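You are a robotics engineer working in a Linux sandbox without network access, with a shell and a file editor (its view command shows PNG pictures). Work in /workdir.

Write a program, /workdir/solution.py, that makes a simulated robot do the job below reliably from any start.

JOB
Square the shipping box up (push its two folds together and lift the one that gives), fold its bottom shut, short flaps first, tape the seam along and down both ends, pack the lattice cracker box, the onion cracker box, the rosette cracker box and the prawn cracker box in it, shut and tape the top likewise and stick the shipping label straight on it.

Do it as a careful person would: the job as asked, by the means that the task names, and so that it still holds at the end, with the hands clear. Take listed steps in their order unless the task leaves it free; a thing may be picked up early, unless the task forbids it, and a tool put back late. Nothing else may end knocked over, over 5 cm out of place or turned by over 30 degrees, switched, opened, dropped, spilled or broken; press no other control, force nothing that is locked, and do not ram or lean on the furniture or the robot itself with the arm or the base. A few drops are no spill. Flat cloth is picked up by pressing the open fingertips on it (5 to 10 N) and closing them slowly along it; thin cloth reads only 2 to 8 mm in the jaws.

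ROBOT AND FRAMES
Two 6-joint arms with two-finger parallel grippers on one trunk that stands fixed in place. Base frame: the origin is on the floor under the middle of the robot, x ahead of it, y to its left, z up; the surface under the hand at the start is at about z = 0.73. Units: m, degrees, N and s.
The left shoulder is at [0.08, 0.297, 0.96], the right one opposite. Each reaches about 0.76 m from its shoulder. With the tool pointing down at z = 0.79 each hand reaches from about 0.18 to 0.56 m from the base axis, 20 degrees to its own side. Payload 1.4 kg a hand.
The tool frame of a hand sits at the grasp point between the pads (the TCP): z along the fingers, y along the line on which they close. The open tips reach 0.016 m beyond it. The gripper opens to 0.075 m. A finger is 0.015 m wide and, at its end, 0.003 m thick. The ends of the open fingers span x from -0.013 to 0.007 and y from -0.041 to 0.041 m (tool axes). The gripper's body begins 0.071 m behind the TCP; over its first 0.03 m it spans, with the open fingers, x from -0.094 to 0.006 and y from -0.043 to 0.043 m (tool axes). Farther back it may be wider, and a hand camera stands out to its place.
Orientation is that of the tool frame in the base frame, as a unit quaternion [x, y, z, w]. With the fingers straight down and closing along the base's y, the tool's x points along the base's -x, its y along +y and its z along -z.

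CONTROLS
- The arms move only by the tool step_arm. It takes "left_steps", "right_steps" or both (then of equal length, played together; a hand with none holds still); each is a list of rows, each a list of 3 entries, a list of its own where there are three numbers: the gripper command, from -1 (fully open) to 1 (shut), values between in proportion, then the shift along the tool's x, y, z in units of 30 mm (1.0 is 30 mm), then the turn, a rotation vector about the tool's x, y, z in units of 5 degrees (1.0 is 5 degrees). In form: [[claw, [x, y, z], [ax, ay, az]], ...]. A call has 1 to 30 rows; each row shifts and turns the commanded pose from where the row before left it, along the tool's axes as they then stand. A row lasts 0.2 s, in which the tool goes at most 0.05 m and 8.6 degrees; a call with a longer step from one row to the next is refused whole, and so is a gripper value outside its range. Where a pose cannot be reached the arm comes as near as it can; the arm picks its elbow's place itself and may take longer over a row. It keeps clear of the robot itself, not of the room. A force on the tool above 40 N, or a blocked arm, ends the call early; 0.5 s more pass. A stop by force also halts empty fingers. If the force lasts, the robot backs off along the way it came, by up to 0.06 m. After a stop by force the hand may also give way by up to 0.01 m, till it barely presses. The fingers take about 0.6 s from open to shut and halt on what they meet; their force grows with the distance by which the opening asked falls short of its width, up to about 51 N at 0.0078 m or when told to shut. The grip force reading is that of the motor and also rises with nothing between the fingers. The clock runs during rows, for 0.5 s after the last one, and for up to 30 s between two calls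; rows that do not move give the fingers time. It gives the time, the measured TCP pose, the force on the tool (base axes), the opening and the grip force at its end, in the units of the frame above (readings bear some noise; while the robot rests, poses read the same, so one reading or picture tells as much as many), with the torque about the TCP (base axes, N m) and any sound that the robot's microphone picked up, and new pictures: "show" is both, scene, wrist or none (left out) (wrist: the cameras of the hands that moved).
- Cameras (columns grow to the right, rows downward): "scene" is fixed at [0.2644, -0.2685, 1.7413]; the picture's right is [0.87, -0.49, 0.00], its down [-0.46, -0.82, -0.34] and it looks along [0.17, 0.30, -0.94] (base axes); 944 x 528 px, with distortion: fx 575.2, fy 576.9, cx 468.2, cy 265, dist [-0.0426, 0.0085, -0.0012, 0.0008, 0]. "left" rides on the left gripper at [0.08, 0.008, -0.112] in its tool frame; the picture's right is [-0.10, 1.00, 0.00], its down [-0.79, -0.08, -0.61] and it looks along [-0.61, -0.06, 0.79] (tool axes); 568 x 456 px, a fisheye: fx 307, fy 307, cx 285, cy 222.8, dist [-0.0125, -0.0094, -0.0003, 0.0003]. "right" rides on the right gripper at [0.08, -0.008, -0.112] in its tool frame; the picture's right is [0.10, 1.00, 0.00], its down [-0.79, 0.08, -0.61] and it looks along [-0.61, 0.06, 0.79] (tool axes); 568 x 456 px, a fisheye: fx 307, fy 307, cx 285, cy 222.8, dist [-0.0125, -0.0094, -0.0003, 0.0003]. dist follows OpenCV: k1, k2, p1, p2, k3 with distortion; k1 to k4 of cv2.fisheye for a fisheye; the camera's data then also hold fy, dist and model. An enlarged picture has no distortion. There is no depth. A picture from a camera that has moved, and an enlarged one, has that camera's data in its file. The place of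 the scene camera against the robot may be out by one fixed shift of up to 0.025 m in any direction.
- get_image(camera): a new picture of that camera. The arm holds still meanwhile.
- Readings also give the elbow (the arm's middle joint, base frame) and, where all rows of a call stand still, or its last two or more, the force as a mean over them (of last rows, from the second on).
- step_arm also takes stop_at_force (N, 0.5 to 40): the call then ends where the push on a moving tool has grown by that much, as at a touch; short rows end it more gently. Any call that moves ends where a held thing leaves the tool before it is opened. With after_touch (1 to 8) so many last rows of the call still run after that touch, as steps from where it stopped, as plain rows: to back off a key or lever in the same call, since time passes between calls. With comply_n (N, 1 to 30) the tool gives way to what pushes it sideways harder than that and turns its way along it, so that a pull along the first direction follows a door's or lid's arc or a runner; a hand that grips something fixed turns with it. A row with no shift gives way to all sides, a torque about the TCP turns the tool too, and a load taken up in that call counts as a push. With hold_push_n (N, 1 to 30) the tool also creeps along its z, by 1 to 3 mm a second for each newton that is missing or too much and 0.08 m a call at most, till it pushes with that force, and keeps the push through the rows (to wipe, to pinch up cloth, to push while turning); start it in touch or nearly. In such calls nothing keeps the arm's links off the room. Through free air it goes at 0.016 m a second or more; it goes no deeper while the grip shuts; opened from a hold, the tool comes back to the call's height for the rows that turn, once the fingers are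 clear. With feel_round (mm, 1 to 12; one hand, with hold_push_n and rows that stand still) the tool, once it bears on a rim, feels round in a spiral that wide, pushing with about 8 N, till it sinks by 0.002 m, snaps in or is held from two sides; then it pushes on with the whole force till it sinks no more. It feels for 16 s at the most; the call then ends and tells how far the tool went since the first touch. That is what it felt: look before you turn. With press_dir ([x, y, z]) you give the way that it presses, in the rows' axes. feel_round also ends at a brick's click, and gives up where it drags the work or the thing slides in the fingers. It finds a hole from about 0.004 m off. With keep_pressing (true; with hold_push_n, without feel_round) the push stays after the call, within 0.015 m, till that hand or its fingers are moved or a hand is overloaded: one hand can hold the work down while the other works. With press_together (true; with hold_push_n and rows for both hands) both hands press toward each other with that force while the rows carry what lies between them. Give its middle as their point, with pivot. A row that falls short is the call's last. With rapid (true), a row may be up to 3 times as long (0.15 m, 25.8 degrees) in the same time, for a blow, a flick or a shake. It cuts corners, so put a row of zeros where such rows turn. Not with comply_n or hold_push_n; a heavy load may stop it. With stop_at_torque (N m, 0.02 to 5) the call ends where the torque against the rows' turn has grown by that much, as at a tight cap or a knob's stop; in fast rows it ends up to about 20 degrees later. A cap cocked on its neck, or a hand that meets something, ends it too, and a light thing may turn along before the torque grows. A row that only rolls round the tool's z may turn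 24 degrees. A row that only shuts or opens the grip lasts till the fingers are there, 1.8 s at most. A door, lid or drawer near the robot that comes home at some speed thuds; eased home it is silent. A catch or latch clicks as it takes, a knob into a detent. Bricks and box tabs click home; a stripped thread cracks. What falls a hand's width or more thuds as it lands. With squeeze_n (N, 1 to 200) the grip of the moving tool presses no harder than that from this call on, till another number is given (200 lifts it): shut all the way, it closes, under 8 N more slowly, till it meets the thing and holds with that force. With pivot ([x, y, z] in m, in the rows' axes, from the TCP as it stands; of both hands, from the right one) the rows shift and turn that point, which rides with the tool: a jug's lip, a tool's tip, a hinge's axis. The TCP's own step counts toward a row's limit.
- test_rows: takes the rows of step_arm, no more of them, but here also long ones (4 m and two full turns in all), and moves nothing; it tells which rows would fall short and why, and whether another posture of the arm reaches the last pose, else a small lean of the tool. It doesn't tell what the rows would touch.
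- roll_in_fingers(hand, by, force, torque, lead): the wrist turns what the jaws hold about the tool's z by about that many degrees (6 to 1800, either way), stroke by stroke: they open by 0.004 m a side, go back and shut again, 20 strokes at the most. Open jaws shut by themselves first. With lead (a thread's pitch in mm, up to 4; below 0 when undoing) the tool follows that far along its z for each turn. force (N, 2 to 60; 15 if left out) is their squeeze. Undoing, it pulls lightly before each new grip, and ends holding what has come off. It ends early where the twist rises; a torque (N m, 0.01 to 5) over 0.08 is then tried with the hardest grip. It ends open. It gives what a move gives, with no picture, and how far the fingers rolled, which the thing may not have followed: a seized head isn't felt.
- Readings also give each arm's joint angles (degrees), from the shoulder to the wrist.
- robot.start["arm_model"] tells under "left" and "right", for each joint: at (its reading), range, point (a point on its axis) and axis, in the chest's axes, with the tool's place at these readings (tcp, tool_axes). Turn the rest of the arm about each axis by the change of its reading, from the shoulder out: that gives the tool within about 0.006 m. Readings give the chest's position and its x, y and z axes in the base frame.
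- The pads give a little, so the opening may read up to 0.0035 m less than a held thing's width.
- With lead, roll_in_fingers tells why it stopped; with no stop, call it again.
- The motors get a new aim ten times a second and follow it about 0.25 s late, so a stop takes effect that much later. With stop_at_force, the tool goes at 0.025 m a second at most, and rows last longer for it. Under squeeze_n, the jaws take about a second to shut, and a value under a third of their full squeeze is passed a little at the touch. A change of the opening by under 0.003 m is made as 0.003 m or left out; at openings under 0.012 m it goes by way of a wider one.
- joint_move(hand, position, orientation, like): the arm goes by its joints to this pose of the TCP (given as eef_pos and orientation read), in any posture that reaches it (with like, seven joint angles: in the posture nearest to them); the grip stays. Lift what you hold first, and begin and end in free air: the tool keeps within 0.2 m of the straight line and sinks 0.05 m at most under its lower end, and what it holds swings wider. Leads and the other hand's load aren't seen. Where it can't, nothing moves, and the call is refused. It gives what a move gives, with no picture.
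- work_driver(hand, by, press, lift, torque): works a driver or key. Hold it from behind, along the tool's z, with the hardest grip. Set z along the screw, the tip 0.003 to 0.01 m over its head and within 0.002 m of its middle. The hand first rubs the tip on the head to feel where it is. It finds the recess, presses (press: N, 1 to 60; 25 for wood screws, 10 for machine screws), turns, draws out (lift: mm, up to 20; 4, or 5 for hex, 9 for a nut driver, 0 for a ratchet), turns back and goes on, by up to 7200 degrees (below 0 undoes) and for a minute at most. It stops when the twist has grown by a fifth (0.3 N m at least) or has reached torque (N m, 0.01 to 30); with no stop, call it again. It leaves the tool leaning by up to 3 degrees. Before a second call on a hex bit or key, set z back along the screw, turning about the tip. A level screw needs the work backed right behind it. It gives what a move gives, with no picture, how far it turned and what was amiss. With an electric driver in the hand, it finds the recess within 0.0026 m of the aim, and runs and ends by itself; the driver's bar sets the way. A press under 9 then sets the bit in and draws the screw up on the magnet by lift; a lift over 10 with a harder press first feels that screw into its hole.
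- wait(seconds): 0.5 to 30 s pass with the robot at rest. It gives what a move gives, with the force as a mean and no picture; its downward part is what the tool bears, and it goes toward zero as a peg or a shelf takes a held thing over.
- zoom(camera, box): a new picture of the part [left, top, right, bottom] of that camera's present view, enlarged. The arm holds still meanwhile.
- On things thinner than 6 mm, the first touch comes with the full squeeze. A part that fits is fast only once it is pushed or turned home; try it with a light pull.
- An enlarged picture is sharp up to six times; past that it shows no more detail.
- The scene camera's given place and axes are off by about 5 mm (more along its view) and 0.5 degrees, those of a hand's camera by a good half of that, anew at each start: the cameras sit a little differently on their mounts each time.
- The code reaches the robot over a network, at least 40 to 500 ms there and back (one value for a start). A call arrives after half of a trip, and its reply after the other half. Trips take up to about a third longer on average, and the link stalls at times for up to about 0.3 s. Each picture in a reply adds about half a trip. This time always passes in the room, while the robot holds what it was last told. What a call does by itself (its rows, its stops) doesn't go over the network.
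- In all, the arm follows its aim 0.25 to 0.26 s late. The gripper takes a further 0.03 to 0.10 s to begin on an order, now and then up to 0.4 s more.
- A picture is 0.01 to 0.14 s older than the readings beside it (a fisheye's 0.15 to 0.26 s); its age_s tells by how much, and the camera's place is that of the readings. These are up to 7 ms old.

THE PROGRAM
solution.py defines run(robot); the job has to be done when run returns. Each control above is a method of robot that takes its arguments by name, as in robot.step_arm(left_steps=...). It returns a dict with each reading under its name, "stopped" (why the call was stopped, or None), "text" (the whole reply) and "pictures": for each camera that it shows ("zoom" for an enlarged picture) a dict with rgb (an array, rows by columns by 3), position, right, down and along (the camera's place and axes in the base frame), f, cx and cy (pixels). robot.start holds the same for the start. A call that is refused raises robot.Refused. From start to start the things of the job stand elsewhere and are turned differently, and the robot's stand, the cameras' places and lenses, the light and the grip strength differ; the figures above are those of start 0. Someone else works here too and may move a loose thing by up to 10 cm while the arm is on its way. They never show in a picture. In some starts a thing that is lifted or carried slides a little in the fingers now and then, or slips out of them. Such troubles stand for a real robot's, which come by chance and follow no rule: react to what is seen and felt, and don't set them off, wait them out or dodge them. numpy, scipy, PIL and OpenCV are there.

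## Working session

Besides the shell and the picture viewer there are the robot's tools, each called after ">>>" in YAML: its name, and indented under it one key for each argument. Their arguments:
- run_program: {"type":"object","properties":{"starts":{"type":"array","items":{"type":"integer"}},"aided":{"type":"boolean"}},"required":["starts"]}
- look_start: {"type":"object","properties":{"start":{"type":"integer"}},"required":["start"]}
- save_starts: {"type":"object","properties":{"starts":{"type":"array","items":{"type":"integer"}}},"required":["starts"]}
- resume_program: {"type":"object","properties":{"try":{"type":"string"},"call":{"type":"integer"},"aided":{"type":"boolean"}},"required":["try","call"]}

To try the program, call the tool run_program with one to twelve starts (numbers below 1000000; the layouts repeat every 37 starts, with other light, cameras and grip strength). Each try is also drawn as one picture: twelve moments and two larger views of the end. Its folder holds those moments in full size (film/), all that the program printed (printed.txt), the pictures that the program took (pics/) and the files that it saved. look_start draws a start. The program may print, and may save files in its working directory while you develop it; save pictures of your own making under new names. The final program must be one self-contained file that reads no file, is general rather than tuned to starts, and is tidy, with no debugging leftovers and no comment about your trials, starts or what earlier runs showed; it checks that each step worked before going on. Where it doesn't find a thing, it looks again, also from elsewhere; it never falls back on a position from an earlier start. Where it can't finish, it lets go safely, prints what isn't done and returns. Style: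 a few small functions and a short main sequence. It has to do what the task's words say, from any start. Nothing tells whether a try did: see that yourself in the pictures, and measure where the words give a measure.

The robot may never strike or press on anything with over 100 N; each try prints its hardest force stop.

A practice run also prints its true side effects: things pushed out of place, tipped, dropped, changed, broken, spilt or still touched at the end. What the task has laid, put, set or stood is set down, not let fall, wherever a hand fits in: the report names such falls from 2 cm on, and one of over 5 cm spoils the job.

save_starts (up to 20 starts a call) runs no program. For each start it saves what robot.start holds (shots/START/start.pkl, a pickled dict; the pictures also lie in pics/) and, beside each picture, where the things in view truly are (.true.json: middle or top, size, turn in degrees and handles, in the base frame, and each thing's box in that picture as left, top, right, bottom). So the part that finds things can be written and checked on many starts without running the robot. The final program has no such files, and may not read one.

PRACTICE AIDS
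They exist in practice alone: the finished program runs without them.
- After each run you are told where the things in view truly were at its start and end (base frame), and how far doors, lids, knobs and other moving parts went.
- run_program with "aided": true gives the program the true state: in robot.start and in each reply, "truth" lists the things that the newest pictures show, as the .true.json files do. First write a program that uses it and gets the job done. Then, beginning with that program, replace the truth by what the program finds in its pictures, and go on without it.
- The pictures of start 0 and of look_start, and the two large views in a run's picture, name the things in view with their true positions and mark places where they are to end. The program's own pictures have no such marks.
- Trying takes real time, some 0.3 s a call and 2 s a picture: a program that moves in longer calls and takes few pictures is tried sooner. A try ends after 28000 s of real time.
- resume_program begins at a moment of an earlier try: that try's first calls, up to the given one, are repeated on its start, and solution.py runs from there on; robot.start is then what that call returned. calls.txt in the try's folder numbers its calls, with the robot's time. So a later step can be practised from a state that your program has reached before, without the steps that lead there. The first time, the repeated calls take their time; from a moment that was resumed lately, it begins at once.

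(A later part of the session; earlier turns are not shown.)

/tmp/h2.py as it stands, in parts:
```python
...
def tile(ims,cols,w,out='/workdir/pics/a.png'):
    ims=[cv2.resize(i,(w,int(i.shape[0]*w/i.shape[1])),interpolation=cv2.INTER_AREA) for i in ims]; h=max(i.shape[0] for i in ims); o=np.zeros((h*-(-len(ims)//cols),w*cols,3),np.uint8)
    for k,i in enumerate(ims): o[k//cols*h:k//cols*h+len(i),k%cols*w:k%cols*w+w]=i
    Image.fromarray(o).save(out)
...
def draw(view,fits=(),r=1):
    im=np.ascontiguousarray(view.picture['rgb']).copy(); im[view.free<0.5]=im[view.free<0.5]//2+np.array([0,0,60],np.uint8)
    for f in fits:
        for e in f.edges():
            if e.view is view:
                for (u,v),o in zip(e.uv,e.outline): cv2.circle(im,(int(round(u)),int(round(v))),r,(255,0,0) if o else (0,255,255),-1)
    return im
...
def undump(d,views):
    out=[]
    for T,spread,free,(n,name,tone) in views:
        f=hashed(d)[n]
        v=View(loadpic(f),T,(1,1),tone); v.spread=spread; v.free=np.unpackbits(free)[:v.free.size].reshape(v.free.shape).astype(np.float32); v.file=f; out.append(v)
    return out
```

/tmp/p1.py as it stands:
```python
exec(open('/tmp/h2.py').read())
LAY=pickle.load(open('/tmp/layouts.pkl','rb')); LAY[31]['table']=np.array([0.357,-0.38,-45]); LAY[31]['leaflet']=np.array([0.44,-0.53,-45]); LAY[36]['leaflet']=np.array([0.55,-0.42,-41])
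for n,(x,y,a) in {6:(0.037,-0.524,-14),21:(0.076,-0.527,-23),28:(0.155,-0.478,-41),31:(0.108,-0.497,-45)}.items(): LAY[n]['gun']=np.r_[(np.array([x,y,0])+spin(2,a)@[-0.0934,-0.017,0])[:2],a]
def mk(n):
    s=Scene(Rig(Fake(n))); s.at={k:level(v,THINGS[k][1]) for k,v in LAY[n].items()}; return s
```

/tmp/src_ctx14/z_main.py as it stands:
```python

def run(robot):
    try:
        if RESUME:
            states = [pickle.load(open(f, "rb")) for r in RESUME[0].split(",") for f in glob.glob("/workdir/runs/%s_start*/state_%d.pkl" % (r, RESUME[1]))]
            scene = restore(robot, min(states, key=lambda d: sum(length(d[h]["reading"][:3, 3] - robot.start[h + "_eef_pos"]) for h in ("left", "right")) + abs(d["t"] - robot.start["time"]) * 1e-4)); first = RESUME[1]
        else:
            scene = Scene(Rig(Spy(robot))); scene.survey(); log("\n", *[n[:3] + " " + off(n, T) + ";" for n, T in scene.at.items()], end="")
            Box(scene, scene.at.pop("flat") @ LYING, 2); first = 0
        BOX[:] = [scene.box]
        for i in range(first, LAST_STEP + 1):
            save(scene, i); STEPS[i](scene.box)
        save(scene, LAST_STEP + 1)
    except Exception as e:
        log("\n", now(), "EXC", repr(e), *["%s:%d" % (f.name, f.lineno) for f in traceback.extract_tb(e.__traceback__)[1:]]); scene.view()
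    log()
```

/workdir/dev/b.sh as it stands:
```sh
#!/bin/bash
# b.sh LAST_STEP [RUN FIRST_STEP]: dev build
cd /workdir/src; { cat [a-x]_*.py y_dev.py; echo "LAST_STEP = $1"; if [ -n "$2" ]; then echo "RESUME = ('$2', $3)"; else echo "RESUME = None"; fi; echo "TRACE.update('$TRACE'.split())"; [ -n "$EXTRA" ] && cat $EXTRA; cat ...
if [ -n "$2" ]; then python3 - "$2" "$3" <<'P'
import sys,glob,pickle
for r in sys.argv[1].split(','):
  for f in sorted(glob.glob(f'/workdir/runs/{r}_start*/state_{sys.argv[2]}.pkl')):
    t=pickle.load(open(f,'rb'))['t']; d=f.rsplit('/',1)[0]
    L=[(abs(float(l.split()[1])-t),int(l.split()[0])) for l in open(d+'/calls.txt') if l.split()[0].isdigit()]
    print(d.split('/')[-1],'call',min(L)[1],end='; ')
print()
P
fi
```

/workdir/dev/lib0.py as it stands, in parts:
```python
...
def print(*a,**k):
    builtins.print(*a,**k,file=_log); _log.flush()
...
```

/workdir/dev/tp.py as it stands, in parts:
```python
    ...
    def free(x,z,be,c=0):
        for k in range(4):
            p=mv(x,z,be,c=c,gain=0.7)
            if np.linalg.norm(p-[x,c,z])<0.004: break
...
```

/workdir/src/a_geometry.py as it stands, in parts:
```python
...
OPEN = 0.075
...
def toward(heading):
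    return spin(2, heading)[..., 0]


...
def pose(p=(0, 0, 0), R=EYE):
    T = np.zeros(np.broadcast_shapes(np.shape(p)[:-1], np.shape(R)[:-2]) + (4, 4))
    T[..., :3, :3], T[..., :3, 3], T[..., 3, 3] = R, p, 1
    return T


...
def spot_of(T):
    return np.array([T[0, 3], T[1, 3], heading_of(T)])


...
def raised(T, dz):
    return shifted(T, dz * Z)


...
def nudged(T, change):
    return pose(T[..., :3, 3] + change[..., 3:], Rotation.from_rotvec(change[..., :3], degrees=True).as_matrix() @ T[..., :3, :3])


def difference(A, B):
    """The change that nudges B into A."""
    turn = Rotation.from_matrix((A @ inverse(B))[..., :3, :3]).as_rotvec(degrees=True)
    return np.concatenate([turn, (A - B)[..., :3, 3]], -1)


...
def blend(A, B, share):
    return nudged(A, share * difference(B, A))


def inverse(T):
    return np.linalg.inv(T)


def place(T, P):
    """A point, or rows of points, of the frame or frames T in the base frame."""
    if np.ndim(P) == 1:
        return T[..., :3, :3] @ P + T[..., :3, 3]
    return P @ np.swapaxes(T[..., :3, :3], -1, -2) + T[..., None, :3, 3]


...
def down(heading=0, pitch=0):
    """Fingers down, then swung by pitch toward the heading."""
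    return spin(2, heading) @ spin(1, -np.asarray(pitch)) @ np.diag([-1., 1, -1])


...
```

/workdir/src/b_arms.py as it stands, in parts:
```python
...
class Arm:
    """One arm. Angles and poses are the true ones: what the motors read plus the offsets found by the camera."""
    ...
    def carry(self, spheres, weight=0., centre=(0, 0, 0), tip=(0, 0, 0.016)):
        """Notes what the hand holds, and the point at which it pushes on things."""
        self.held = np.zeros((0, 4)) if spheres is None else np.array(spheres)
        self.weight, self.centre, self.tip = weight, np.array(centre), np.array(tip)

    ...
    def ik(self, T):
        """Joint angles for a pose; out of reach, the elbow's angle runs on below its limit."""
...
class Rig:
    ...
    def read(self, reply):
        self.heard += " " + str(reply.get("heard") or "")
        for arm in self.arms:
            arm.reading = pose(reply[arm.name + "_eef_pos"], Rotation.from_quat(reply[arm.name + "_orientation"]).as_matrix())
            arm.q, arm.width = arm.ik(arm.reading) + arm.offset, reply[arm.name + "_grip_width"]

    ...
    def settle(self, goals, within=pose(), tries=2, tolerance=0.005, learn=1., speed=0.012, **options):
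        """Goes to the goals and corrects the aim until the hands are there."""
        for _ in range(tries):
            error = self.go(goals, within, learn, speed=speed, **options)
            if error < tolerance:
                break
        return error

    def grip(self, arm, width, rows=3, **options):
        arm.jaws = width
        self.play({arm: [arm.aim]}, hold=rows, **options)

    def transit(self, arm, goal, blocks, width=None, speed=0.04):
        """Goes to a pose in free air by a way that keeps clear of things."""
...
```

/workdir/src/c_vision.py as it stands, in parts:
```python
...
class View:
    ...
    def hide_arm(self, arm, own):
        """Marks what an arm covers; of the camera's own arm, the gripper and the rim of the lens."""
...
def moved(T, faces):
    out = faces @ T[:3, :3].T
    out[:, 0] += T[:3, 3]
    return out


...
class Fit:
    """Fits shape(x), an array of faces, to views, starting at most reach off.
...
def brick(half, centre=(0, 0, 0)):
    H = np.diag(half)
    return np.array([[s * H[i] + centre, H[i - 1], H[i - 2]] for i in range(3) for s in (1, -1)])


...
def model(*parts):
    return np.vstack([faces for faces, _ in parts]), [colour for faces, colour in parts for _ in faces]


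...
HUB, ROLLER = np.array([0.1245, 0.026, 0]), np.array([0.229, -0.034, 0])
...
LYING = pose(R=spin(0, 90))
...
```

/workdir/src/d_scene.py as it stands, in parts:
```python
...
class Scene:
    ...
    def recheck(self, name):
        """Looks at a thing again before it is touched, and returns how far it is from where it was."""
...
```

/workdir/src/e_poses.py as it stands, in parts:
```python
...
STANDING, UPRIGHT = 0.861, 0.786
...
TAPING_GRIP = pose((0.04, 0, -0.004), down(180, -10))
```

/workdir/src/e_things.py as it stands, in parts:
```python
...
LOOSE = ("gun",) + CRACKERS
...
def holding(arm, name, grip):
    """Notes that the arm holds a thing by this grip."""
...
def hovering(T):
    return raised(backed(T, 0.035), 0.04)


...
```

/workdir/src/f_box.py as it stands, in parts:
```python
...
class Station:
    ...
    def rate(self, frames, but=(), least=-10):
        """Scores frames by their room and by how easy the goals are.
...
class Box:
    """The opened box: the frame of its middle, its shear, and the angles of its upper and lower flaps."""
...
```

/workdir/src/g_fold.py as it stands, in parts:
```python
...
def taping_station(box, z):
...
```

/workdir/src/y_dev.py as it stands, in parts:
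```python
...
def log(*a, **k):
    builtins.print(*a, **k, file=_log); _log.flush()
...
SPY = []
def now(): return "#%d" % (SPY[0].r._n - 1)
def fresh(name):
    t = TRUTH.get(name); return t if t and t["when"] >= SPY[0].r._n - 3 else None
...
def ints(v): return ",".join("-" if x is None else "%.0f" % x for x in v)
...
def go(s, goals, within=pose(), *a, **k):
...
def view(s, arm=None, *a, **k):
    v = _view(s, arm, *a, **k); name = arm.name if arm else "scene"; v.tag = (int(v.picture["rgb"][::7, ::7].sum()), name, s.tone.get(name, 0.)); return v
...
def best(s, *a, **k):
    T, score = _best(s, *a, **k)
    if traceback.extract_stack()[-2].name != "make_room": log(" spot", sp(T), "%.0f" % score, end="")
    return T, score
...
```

View /workdir/pics/a.png

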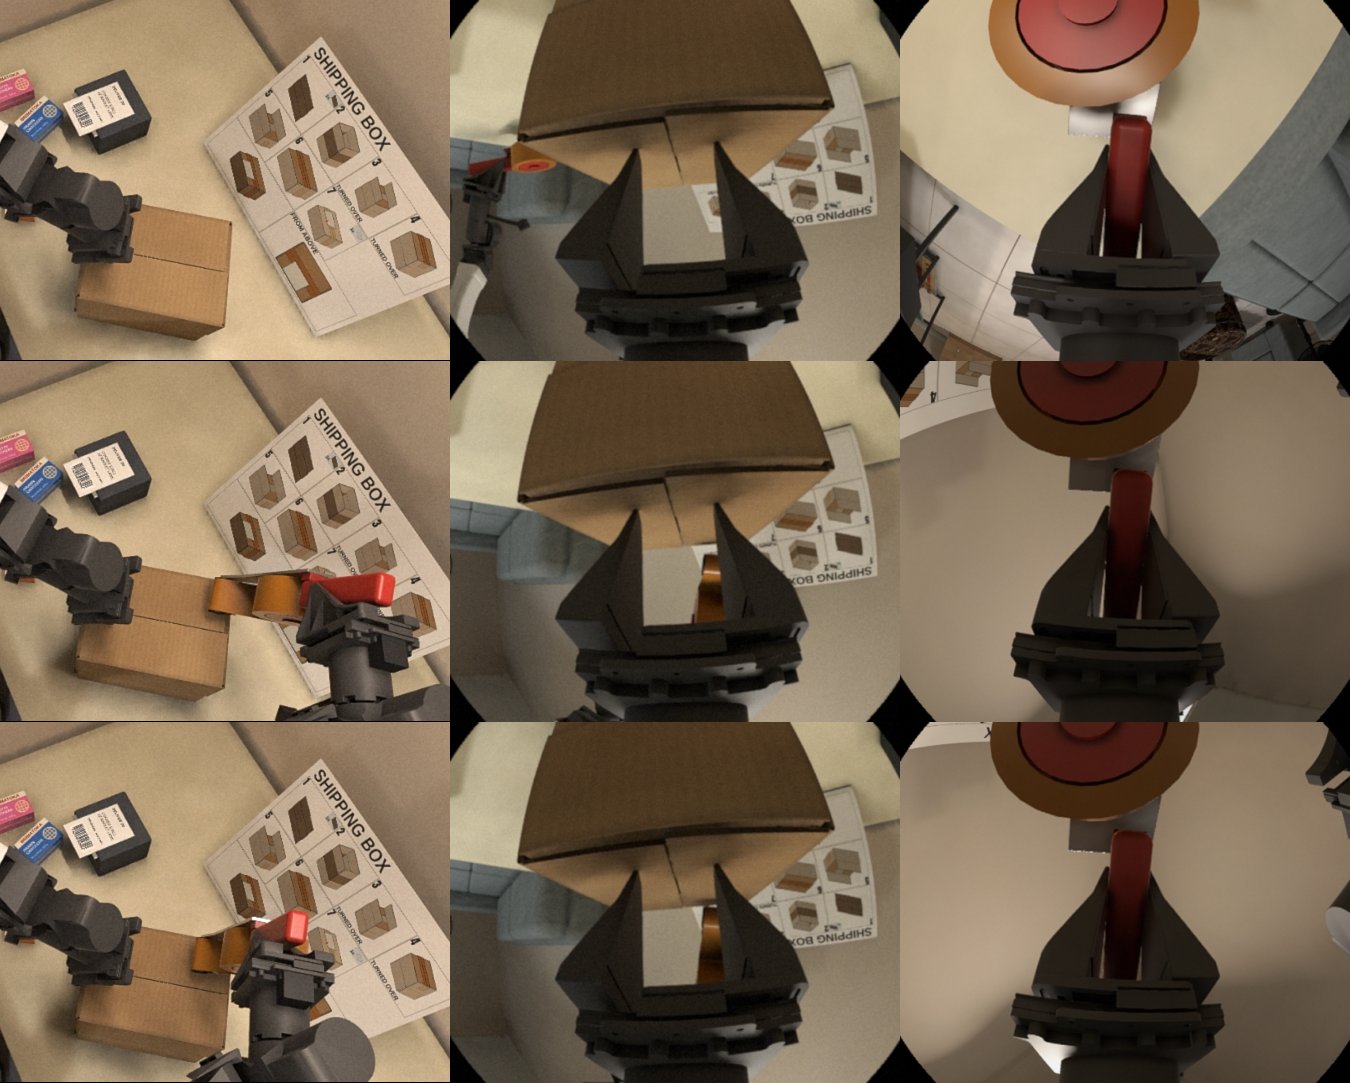

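```bash
cd /workdir
python3 - <<'E'
exec(open('/tmp/h2.py').read())
for s,k in ((74,5),(79,5),(81,10),(85,6)):
    d=pickle.load(open(f'/workdir/runs/105_start{s}/state_{k}.pkl','rb'))['scene']; print(s,spot_of(d['home']['gun']),spot_of(d['at']['gun']))
def disc(centre, radius, n=12):
    return np.array([[centre + 1e-6 * k * Z, radius * toward(180/n * k), np.tan(np.pi/2/n) * radius * toward(180/n * k + 90)] for k in range(n)])
faces,colours=model((brick((0.064, 0.01, 0.0135), 0.002 * Z), "red"), (disc(HUB + 0.026 * Z, 0.035), "red"),(disc(HUB + 0.025 * Z, 0.051), "roll"))
d='/workdir/runs/107_start74'; ims=[]
for t in 'abcd':
    g=pickle.load(open(d+f'/gun_{t}.pkl','rb')); vs=undump(d,g['views']); v=vs[2]; v.spread=np.repeat((0.2,0.001),3)
    arm=Arm('right',-1); arm.width=0.022; arm.q=arm.ik(g['right']); arm.camera=inverse(g['right'])@v.T; v.free[:]=1; v.hide_arm(arm,True)
    P=pose(TAPING_GRIP[:3,3]); G=g['right']@inverse(TAPING_GRIP)
    shape=lambda x: moved(G@nudged(P,x)@inverse(P),faces)
    f=Fit(shape,colours,[0,5,0,0,0,0],(1,5,1,0.005,0.001,0.002),[v],0.012,0.004)
    Gf=G@nudged(P,f.x)@inverse(P)
    print(t,f.x*[1,1,1,1e3,1e3,1e3],'%.2f'%f.share,np.sqrt(np.diag(f.covariance))[:6]*[1,1,1,1e3,1e3,1e3],'tilt %.1f'%np.degrees(np.arccos(Gf[2,2])),g['gun']['tilt'],(np.array(g['gun']['centre'])-place(Gf,np.array([0.0934,0.017,0])))@g['B'][:3,:3]*1000)
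    ims.append(draw(v,[f]))
tile(ims[::2],2,600)
E
```

```text
74 [ 0.346 -0.464 10.574] [ 0.368 -0.606 29.485]
79 [ 0.567 -0.504 12.357] [ 0.5   -0.59  40.231]
81 [ 0.378 -0.431  4.899] [ 0.322 -0.61  28.524]
85 [ 0.497 -0.468 -2.738] [ 0.398 -0.657 28.608]
a [-0.25  10.064  0.129  1.877 -0.218 -1.774] 0.75 [0.918 1.557 0.551 1.216 0.808 1.723] tilt 8.9 9 [-11.573 -10.468  -9.298]
b [-0.05  12.178 -0.218  4.655  0.023 -1.059] 0.86 [0.911 1.746 0.581 1.24  0.82  1.828] tilt 101.8 100 [-4.124 -1.581  1.32 ]
c [-0.077 12.032 -0.225  4.671 -0.001 -1.094] 0.86 [0.909 1.737 0.577 1.241 0.817 1.82 ] tilt 102.1 100 [-4.619 -1.686  1.694]
d [-0.079 11.763 -0.229  4.887  0.036 -1.16 ] 0.88 [0.912 1.752 0.57  1.246 0.815 1.81 ] tilt 101.4 100 [-7.249 -0.809  2.238]
```

View /workdir/pics/a.png

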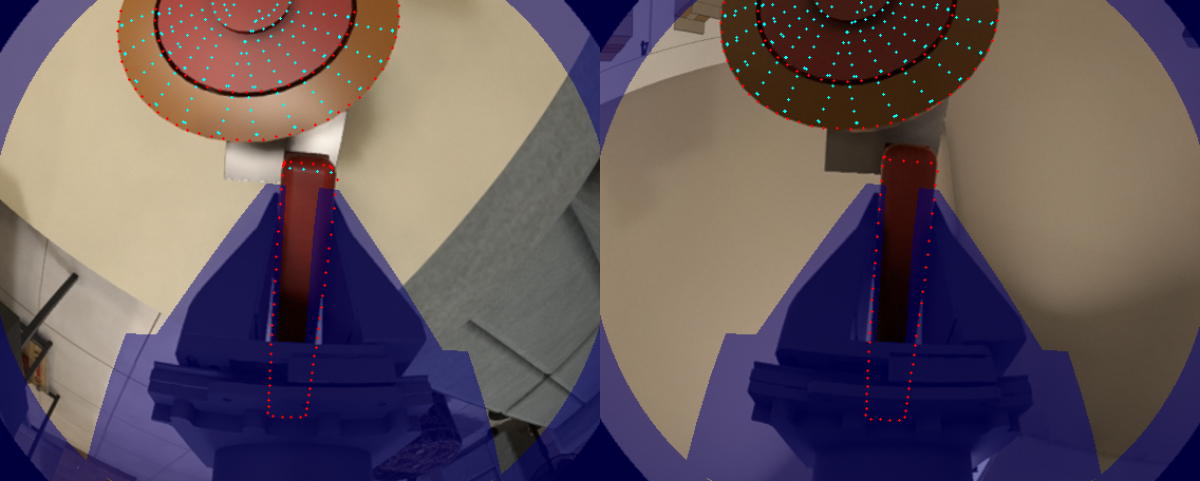

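```bash
cd /workdir; cat > /tmp/x1.py <<'E'
def tape_seam(box):
    scene, rig, right = box.scene, box.rig, box.rig.right
    scene.transit(right, hovering(scene.at["gun"] @ TAPING_GRIP), OPEN)
    for x, z, pitch in ((0.04, -0.004, -10), (0.05, -0.004, -10), (0.05, -0.009, -10), (0.05, -0.004, -25), (0.05, -0.009, -25), (0.047, -0.009, 5), (0.05, 0.002, -10), (0.055, -0.006, -40)):
        scene.recheck("gun"); T = scene.at["gun"]; g = pose((x, 0, z), down(180, pitch))
        rig.settle({right: blend(T @ g, hovering(T @ g), 0.7)}); rig.settle({right: T @ g}, tolerance=0.003, tries=3, speed=0.007)
        rig.grip(right, 0, 4, squeeze_n=200); P = right.pose; d = difference(inverse(T) @ P, g)
        holding(right, "gun", g)
        rig.go({right: raised(P, 0.07)}, speed=0.015); rig.go({right: [raised(P, 0.1), raised(P, 0.07)] * 2}, speed=0.025)
        scene.view(right); t = fresh("red tape gun"); G = right.pose @ inverse(P) @ T
        log("\n", now(), x, z, pitch, "err", d[:3].round(0), ints(d[3:] * 1000), "w%.1f" % (right.width * 1000), SPY[0].last["right_finger_force"], "sag", t and t["tilt"] - np.degrees(np.arcsin(-G[2, 0])).round(), end="")
        rig.go({right: (raised(P, -0.002), -3 * Z)}, speed=0.008); right.carry(None); rig.go({right: P}, speed=0.006); rig.grip(right, OPEN); rig.go({right: hovering(right.pose)}, speed=0.02)
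STEPS = STEPS[:5] + (tape_seam,) + STEPS[6:]
E
EXTRA=/tmp/x1.py dev/b.sh 5 105 5
```

```text
105_start74 call 283; 105_start75 call 293; 105_start77 call 286; 105_start79 call 289; 105_start81 call 283; 105_start82 call 290; 105_start85 call 337; 
```

>>> resume_program:
  try: "105_start74"
  call: 283
  aided: true

```text
start 74: the program ran to its end; ended at 594 s after 121 calls; force stops 0; side effects: order carton back bottom is still touched; order carton front bottom is still touched; picture: runs/108_start74/film.png
truly, at the start (base frame, m): shipping box middle [0.4, -0.038, 0.732], turned -90.0 degrees; lattice cracker box middle [0.329, 0.128, 0.749], turned 60.0 degrees; shipping box inside top [0.355, -0.038, 0.813], turned -90.0 degrees; onion cracker box middle [0.285, 0.36, 0.749], turned -170.0 degrees; rosette cracker box middle [0.394, 0.35, 0.749], turned -1.0 degrees; prawn cracker box middle [0.42, 0.261, 0.749], turned 22.0 degrees; shipping label middle [0.525, 0.212, 0.805], turned -90.0 degrees; shipping box left bottom flap middle [0.313, -0.008, 0.738], turned to 0.0 degrees (shut 90.0, open 0.0); shipping box front bottom flap middle [0.309, -0.038, 0.732], turned to 0.0 degrees (shut 90.0, open 0.0); shipping box left wall middle [0.4, -0.008, 0.738], turned to 2.0 degrees (shut 90.0, open 0.0); shipping box back bottom flap middle [0.309, -0.198, 0.741], turned to 0.0 degrees (shut 90.0, open 0.0); shipping box left top flap middle [0.487, -0.008, 0.738], turned to 0.0 degrees (shut 90.0, open 0.0); shipping box front top flap middle [0.491, -0.038, 0.732], turned to 0.0 degrees (shut 90.0, open 0.0); shipping box back wall middle [0.4, -0.198, 0.741], turned to 178.0 degrees (shut 90.0, open 0.0); shipping box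 back top flap middle [0.491, -0.198, 0.741], turned to 0.0 degrees (shut 90.0, open 0.0); label feeder middle [0.551, 0.212, 0.767], turned -90.0 degrees
truly, at the end (base frame, m): shipping box middle [0.418, -0.179, 0.861], turned -36.0 degrees; lattice cracker box middle [0.329, 0.128, 0.749], turned 60.0 degrees; shipping box inside top [0.466, -0.112, 0.906], turned -36.0 degrees; onion cracker box middle [0.285, 0.36, 0.749], turned -170.0 degrees; rosette cracker box middle [0.394, 0.35, 0.749], turned -1.0 degrees; prawn cracker box middle [0.42, 0.261, 0.749], turned 22.0 degrees; shipping label middle [0.525, 0.212, 0.805], turned -90.0 degrees; shipping box left bottom flap middle [0.406, -0.068, 0.908], turned to 90.0 degrees (shut 90.0, open 0.0); shipping box left wall middle [0.372, -0.045, 0.861], turned to 92.1 degrees (shut 90.0, open 0.0); shipping box back bottom flap middle [0.485, -0.075, 0.912], turned to 90.3 degrees (shut 90.0, open 0.0); shipping box front bottom flap middle [0.442, -0.146, 0.912], turned to 90.3 degrees (shut 90.0, open 0.0); red tape gun middle [0.491, -0.543, 0.759], turned 43.0 degrees; shipping box back wall middle [0.509, -0.042, 0.861], turned to 87.9 degrees (shut 90.0, open 0.0); shipping box right bottom flap middle [0.52, -0.153, 0.908], turned to 90.0 degrees (shut 90.0, open 0.0); shipping box left top flap middle [0.372, -0.045, 0.774], turned to -0.5 degrees (shut 90.0, open 0.0); shipping box back top flap middle [0.509, -0.042, 0.77], turned to -1.1 degrees (shut 90.0, open 0.0)
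truly, parts that move: shipping box left bottom flap turns from 90 (shut) to 0 (open) degrees: 0 at the start, 0 to 90 on the way, 90 at the end; shipping box front bottom flap turns from 90 (shut) to 0 (open) degrees: 0 at the start, 0 to 90.3 on the way, 90.3 at the end; shipping box left wall turns from 90 (shut) to 0 (open) degrees: 2 at the start, 2 to 92.3 on the way, 92.1 at the end; shipping box back bottom flap turns from 90 (shut) to 0 (open) degrees: 0 at the start, 0 to 90.3 on the way, 90.3 at the end; shipping box left top flap turns from 90 (shut) to 0 (open) degrees: 0 at the start, -0.6 to 0 on the way, -0.5 at the end; shipping box front top flap turns from 90 (shut) to 0 (open) degrees: 0 at the start, 0 to 0 on the way, 0 at the end; shipping box back wall turns from 90 (shut) to 0 (open) degrees: 178 at the start, 87.7 to 178 on the way, 87.9 at the end; shipping box back top flap turns from 90 (shut) to 0 (open) degrees: 0 at the start, -1.1 to 0.1 on the way, -1.1 at the end
```

```bash
cd /workdir; cat runs/108*/log.txt | cut -c1-250
```

```text
== 5 tape_seam #0 t=422 gun 13,1/1;
 #11 0.04 -0.004 -10 err [-0.  0. -0.] 0,1,-0 w21.7 50.9 sag 2.0 gun 14,1/0;
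 #25 0.05 -0.004 -10 err [-0. -0.  0.] 1,-2,0 w22.0 50.9 sag 4.0 gun 14,1/0;
 #39 0.05 -0.009 -10 err [ 0. -0. -0.] -1,-0,1 w22.0 50.8 sag 2.0 gun 14,1/0;
 #55 0.05 -0.004 -25 err [-0.  0. -0.] 1,-2,0 w22.0 50.9 sag 2.0 gun 14,-0/1;
 #70 0.05 -0.009 -25 err [-0. -0. -0.] 1,-2,1 w21.7 51.3 sag 5.0 SHORT 73 r (row 1: arm can't take that pose from this posture; short by 0.0 m and 3.0 degrees) gun 14,-0/1;
 #86 0.047 -0.009 5 err [-0. -1.  0.] 1,-1,2 w22.0 50.8 sag 2.0 gun 16,4/0;
 #101 0.05 0.002 -10 err [ 0. -0.  0.] -1,-0,-2 w22.0 50.9 sag 2.0 gun 15,2/1; [r gap62/9 q0,5,3,1,0,-1 f17]
 #117 0.055 -0.006 -40 err [-2. -2. -0.] 6,-9,11 w22.0 47.0 sag 7.0
== 6 turn_over #121 t=594
```

```bash
cd /tmp; cat > t1.py <<'E'
exec(open('/tmp/p1.py').read())
for n in (0,5,14,25,6,23):
    s=mk(n); box=Box(s,s.at.pop('flat')@LYING,2); out=[]
    for z in (STANDING,UPRIGHT):
        TAPING_GRIP=pose((0.04,0,-0.004),down(180,-10)); st=taping_station(box,z); T,sc=st.best(LOOSE); out.append('| (%.2f,%.2f,%.0f)'%tuple(spot_of(T)))
        for p in (8,2,-4,-10,-16,-22):
            TAPING_GRIP=pose((0.04,0,-0.004),down(180,p)); st=taping_station(box,z); st.goals=st.goals[7:13]; out.append('%.0f'%st.rate(T[None],LOOSE)[0])
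    print(n,*out)
E
python3 t1.py
```

```text
0 | (0.44,-0.12,-40) 7 16 16 16 11 -12 | (0.45,-0.18,-46) -27 -14 0 14 17 14
5 | (0.50,-0.10,-46) 11 18 18 15 2 -19 | (0.50,-0.16,-46) -19 -8 3 15 13 -3
14 | (0.46,-0.12,-40) 7 18 23 15 -1 -21 | (0.48,-0.17,-46) -23 -11 2 14 19 8
25 | (0.50,-0.10,-46) 11 13 13 13 2 -19 | (0.50,-0.16,-46) -19 -8 3 15 13 -3
6 | (0.38,-0.03,-40) 12 15 15 15 15 15 | (0.38,-0.16,-46) -24 -10 0 3 3 2
23 | (0.40,-0.15,-40) 8 14 15 15 15 6 | (0.43,-0.15,-40) -28 -14 -0 6 7 6
```

```bash
cd /workdir; grep -A14 "== 3" runs/105_start76/log.txt | cut -c1-330; for s in 74 75 77 79 81 82 85; do grep -A8 "== 3" runs/105_start$s/log.txt | grep -E " (square|look) " | cut -c1-120; done; python3 - <<'E'
exec(open('/tmp/h2.py').read())
ims=[]
for d,n in (('76',195),('85',452)):
    d='/workdir/runs/105_start'+d; g=pickle.load(open(d+f'/look_{n}.pkl','rb')); vs=undump(d,g['views'])
    ims+=[vs[0].picture['rgb'][60:420,350:800]]+[v.picture['rgb'] for v in vs[1:]]
tile(ims,3,420)
E
```

```text
== 3 fold_short_flaps #137 t=259
 #141 take (0.414,-0.081,-70) mv1 42[0,-1,0,-0] 78 T40[0,-0,0,0] e-9,-1,-0/-0 l0,-2,-0 r1,1,1  spot (0.416,-0.088,-92) 14
 #153 fold_shor (0.377,-0.154,-94) mv12 40[-1,-1,-0,-2] 66 T38[-2,-0,-0,0] e-10,2,-3/-1 l-2,-2,-3 r1,-0,1 
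 #165 square (0.402,-0.135,-93) mv11 64[-3,-1,1,-1] 68 T63[-1,2,-0,0] e-8,-3,-1/-0 l-4,-2,-2 r1,2,1 
 #176 look (0.412,-0.099,-93) mv1 89[-5,30,2,-2] 71/41 T88[-1,32,-0,0] e-10,-2,-1/-1 l-1,-1,-3 r-1,0,-0 
 #186 look (0.407,-0.112,-94) mv13 86[-5,47,0,-1] 72/74/82 T85[-1,153,-0,0] e-8,-3,-1/-0 l-2,-3,-2 r-1,2,0 
 #195 look (0.407,-0.112,-94) mv6 86[-5,46,-0,-1] 76/38 T85[-1,152,-0,0] e-8,-2,-2/-0 l-2,-3,-2 r-0,2,-1 
 #204 look (0.407,-0.110,-94) mv4 85[-4,46,-1,-1] 73/73/78 T84[-1,156,-0,0] e-8,-2,-0/-1 l-1,-2,-2 r-1,3,-0 
 #216 look (0.414,-0.098,-92) mv8 85[-5,31,-2,-2] 73/31 T84[-1,156,-0,0] e-10,-2,-0/-0 l-1,0,-3 r0,-2,-0  [r gap65/13 q5,4,3,-7,-11,3 f30] [r gap65/13 q5,4,3,-7,-11,3 f30] [r gap65/13 q5,4,3,-7,-10,3 f31] [r gap69/13 q5,5,3,-6,-10,3 f32] [r gap66/11 q5,6,3,-7,-8,2 f37] STOP 222 pped in row 9 (right hand): the force on the tool p
 #226 look (0.438,-0.058,-85) mv54 86[-3,83,0,-1] 7/8/9/71/39/71 T84[-1,155,1,0] e-9,-2,2/-0 l-0,-1,-1 r-0,1,2 
 #231 take (0.436,-0.061,-85) mv3 86[-5,83,1,-2] 71 T84[-1,155,0,0] e-8,-4,1/-0 l0,-3,-0 r-4,2,-1 
 #240 take (0.434,-0.058,-86) mv3 85[-3,83,0,-2] 66 T85[-1,154,0,0] e-9,-2,0/-0 l-1,-2,-1 
 #249 take (0.433,-0.059,-86) mv1 85[-3,84,0,-1] 62 T85[-1,152,0,2] e-9,-2,0/0 l-1,-2,-1 
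 #249 EXC Trouble('the right hand cannot reach far enough') fold_short_flaps:1646 take:1366 settle:421 go:2068 go:407 play:361 as_read:246 check:26

 #160 square (0.444,-0.096,-92) mv8 64[-1,1,-7,2] 72 T63[-1,1,-3,1] e12,4,-3/-0 l-2,-3,-1 r0,3,-0 
 #170 look (0.452,-0.060,-92) mv2 88[-3,29,-4,-0] 78/48 T87[-1,33,-4,1] e9,5,-1/-0 l-2,-1,-1 r0,2,-1 
 #181 look (0.442,-0.071,-94) mv15 86[-3,92,-4,-0] 77/81/80 T85[-1,150,-2,-0] e10,4,-1/-0 l-1,-2,-1 r-0,3,-1 
 #201 look (0.443,-0.084,-92) mv9 91[18,95,-1,-2] 74/38 T92[17,90,-1,-1] e11,4,-0/1 l-2,-1,0 r-2,0,-1 
 #210 look (0.446,-0.075,-95) mv5 89[91,96,-3,-1] 81/66/67 T88[94,90,-1,-0] e10,4,-0/-0 l-1,-4,-0 r-0,2,-0 
 #174 square (0.341,-0.093,-99) mv8 62[-2,-3,-6,1] 71 T62[-1,-0,-2,1] e6,-15,-2/-2 l-2,-0,-3 r1,1,0 
 #183 look (0.351,-0.057,-98) mv5 88[-2,28,-4,-1] 71/45 T88[-1,31,-3,1] e4,-13,-1/-2 l-2,-1,-3 r-0,2,1 
 #195 look (0.342,-0.065,-100) mv16 86[-2,92,-2,-3] 72/64/72 T85[-1,149,-2,-1] e5,-13,-2/-2 l-1,-1,-2 r-1,4,0 
 #214 look (0.342,-0.075,-99) mv6 92[25,89,-2,-1] 77/34 T92[26,90,-1,-0] e5,-15,-1/-3 l-1,-0,-1 r-1,1,1 
 #223 look (0.349,-0.067,-101) mv5 89[92,89,-2,-1] 83/76/75 T88[93,90,-1,-1] e7,-14,-1/-3 l-1,-3,-2 r-1,2,1 
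 #166 square (0.441,-0.118,-93) mv13 66[-3,-1,-3,1] 63 T64[-1,2,-2,1] e-4,-10,-2/-2 l-1,-4,-1 r1,1,-2 
 #176 look (0.449,-0.082,-92) mv2 90[-3,28,-3,1] 74/37 T89[-1,28,-3,1] e-4,-10,-1/-2 l-1,-1,-2 r1,-0,-1 
 #187 look (0.443,-0.097,-94) mv14 89[-4,86,-4,1] 68/51/62 T87[-1,124,-3,1] e-3,-14,-0/-2 l-1,0,-2 r-1,-1,-0 
 #208 look (0.442,-0.103,-93) mv6 92[25,85,-2,-0] 81/40 T92[28,86,-1,0] e-4,-9,-1/-2 l-2,-3,-1 r-1,1,0 
 #216 look (0.444,-0.094,-95) mv3 89[95,85,-2,0] 84/73/81 T88[99,86,-1,-1] e-3,-7,-1/-2 l-1,-6,-1 r0,2,1 
 #167 square (0.429,-0.120,-92) mv11 61[-2,3,-5,0] 61 T62[-1,0,0,0] e-4,13,-1/2 l-1,-1,-1 r-0,0,-1 
 #177 look (0.437,-0.086,-92) mv6 88[-3,31,-4,-1] 70/30 T88[-1,33,-0,0] e-5,12,-0/2 l-1,-1,-1 r-1,-0,-1 
 #188 look (0.430,-0.097,-93) mv18 85[-4,92,-3,-2] 71/71/74 T85[-1,149,0,-1] e-4,11,-0/3 l-2,-2,-1 r-2,1,0 
 #208 look (0.426,-0.115,-92) mv13 92[22,89,-1,-4] 63/40 T92[13,90,0,-4] e-3,12,-1/2 l-0,1,-2 r-2,0,0 
 #217 look (0.430,-0.102,-93) mv0 89[91,89,-2,-4] 80/64/70 T88[94,90,0,-3] e-3,14,-0/2 l-1,-2,-2 r-1,1,1 
 #151 square (0.441,-0.111,-92) mv7 64[-1,-1,-1,-1] 80 T62[-1,1,-1,0] e3,5,-2/0 l-1,-2,-2 r1,1,-1 
 #161 look (0.452,-0.071,-92) mv4 87[-1,29,1,-4] 75/49 T86[-1,29,-0,0] e1,6,-3/-0 l-2,-0,-2 r1,0,-1 
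 #174 look (0.444,-0.084,-93) mv11 85[-2,90,1,-5] 75/76/74 T85[-1,150,0,-1] e2,5,-1/0 l-3,-2,-1 r1,1,-1 
 #205 look (0.429,-0.092,-91) mv14 92[25,91,3,-6] 70/28 T92[25,91,1,-3] e3,3,-0/1 l-3,-3,1 r-2,1,-0 
 #167 square (0.426,-0.126,-93) mv7 63[-5,1,3,-1] 78 T62[-1,0,1,1] e-1,1,-1/1 l-2,-1,0 r1,1,0 
 #178 look (0.437,-0.089,-92) mv1 87[-4,26,4,-3] 82/46 T87[-1,28,1,1] e-2,1,-1/0 l-2,-1,-2 r0,-1,-1 
 #189 look (0.428,-0.104,-95) mv17 86[-5,91,4,-4] 85/80/84 T85[-1,152,2,-1] e-1,1,-1/-0 l-2,-1,-2 r-1,2,0 
 #208 look (0.429,-0.120,-93) mv12 92[14,91,4,-4] 81/45 T92[15,92,2,-3] e-1,1,-1/0 l-2,-1,-2 r-1,1,1 
 #218 look (0.430,-0.108,-94) mv2 89[92,93,2,-5] 80/62/68 T88[95,92,1,-3] e-2,4,-1/0 l-2,-3,-2 r-0,2,-1 
 #165 square (0.405,-0.123,-92) mv8 64[-3,1,-5,1] 71 T64[-2,0,-2,1] e10,1,-2/1 l-2,-1,-3 r1,1,0 
 #177 look (0.416,-0.088,-92) mv1 87[-3,30,-1,-1] 74/22 T86[-1,32,-2,1] e8,1,-2/0 l0,-1,-3 r-1,1,-1 
 #188 look (0.405,-0.100,-94) mv16 85[-4,47,0,-3] 74/81/82 T85[-1,151,-1,-1] e9,1,-1/0 l-1,-3,-2 r-2,3,-1 
 #200 look (0.404,-0.102,-94) mv9 86[-5,23,1,-4] 75/24 T86[-1,142,-2,-1] e8,1,-2/-0 l-1,-3,-2 r-2,2,-1 
 #211 look (0.396,-0.106,-95) mv16 84[-5,47,2,-3] 66/80/84 T84[-1,157,0,-1] e9,1,-0/0 l-2,-3,-2 r-2,2,-0 
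 #224 look (0.404,-0.090,-93) mv10 84[-4,29,3,-4] 73/23 T84[-1,156,0,-1] e5,1,-0/-0 l-0,-0,-2 r-1,-1,-1  [r gap64/12 q5,
```

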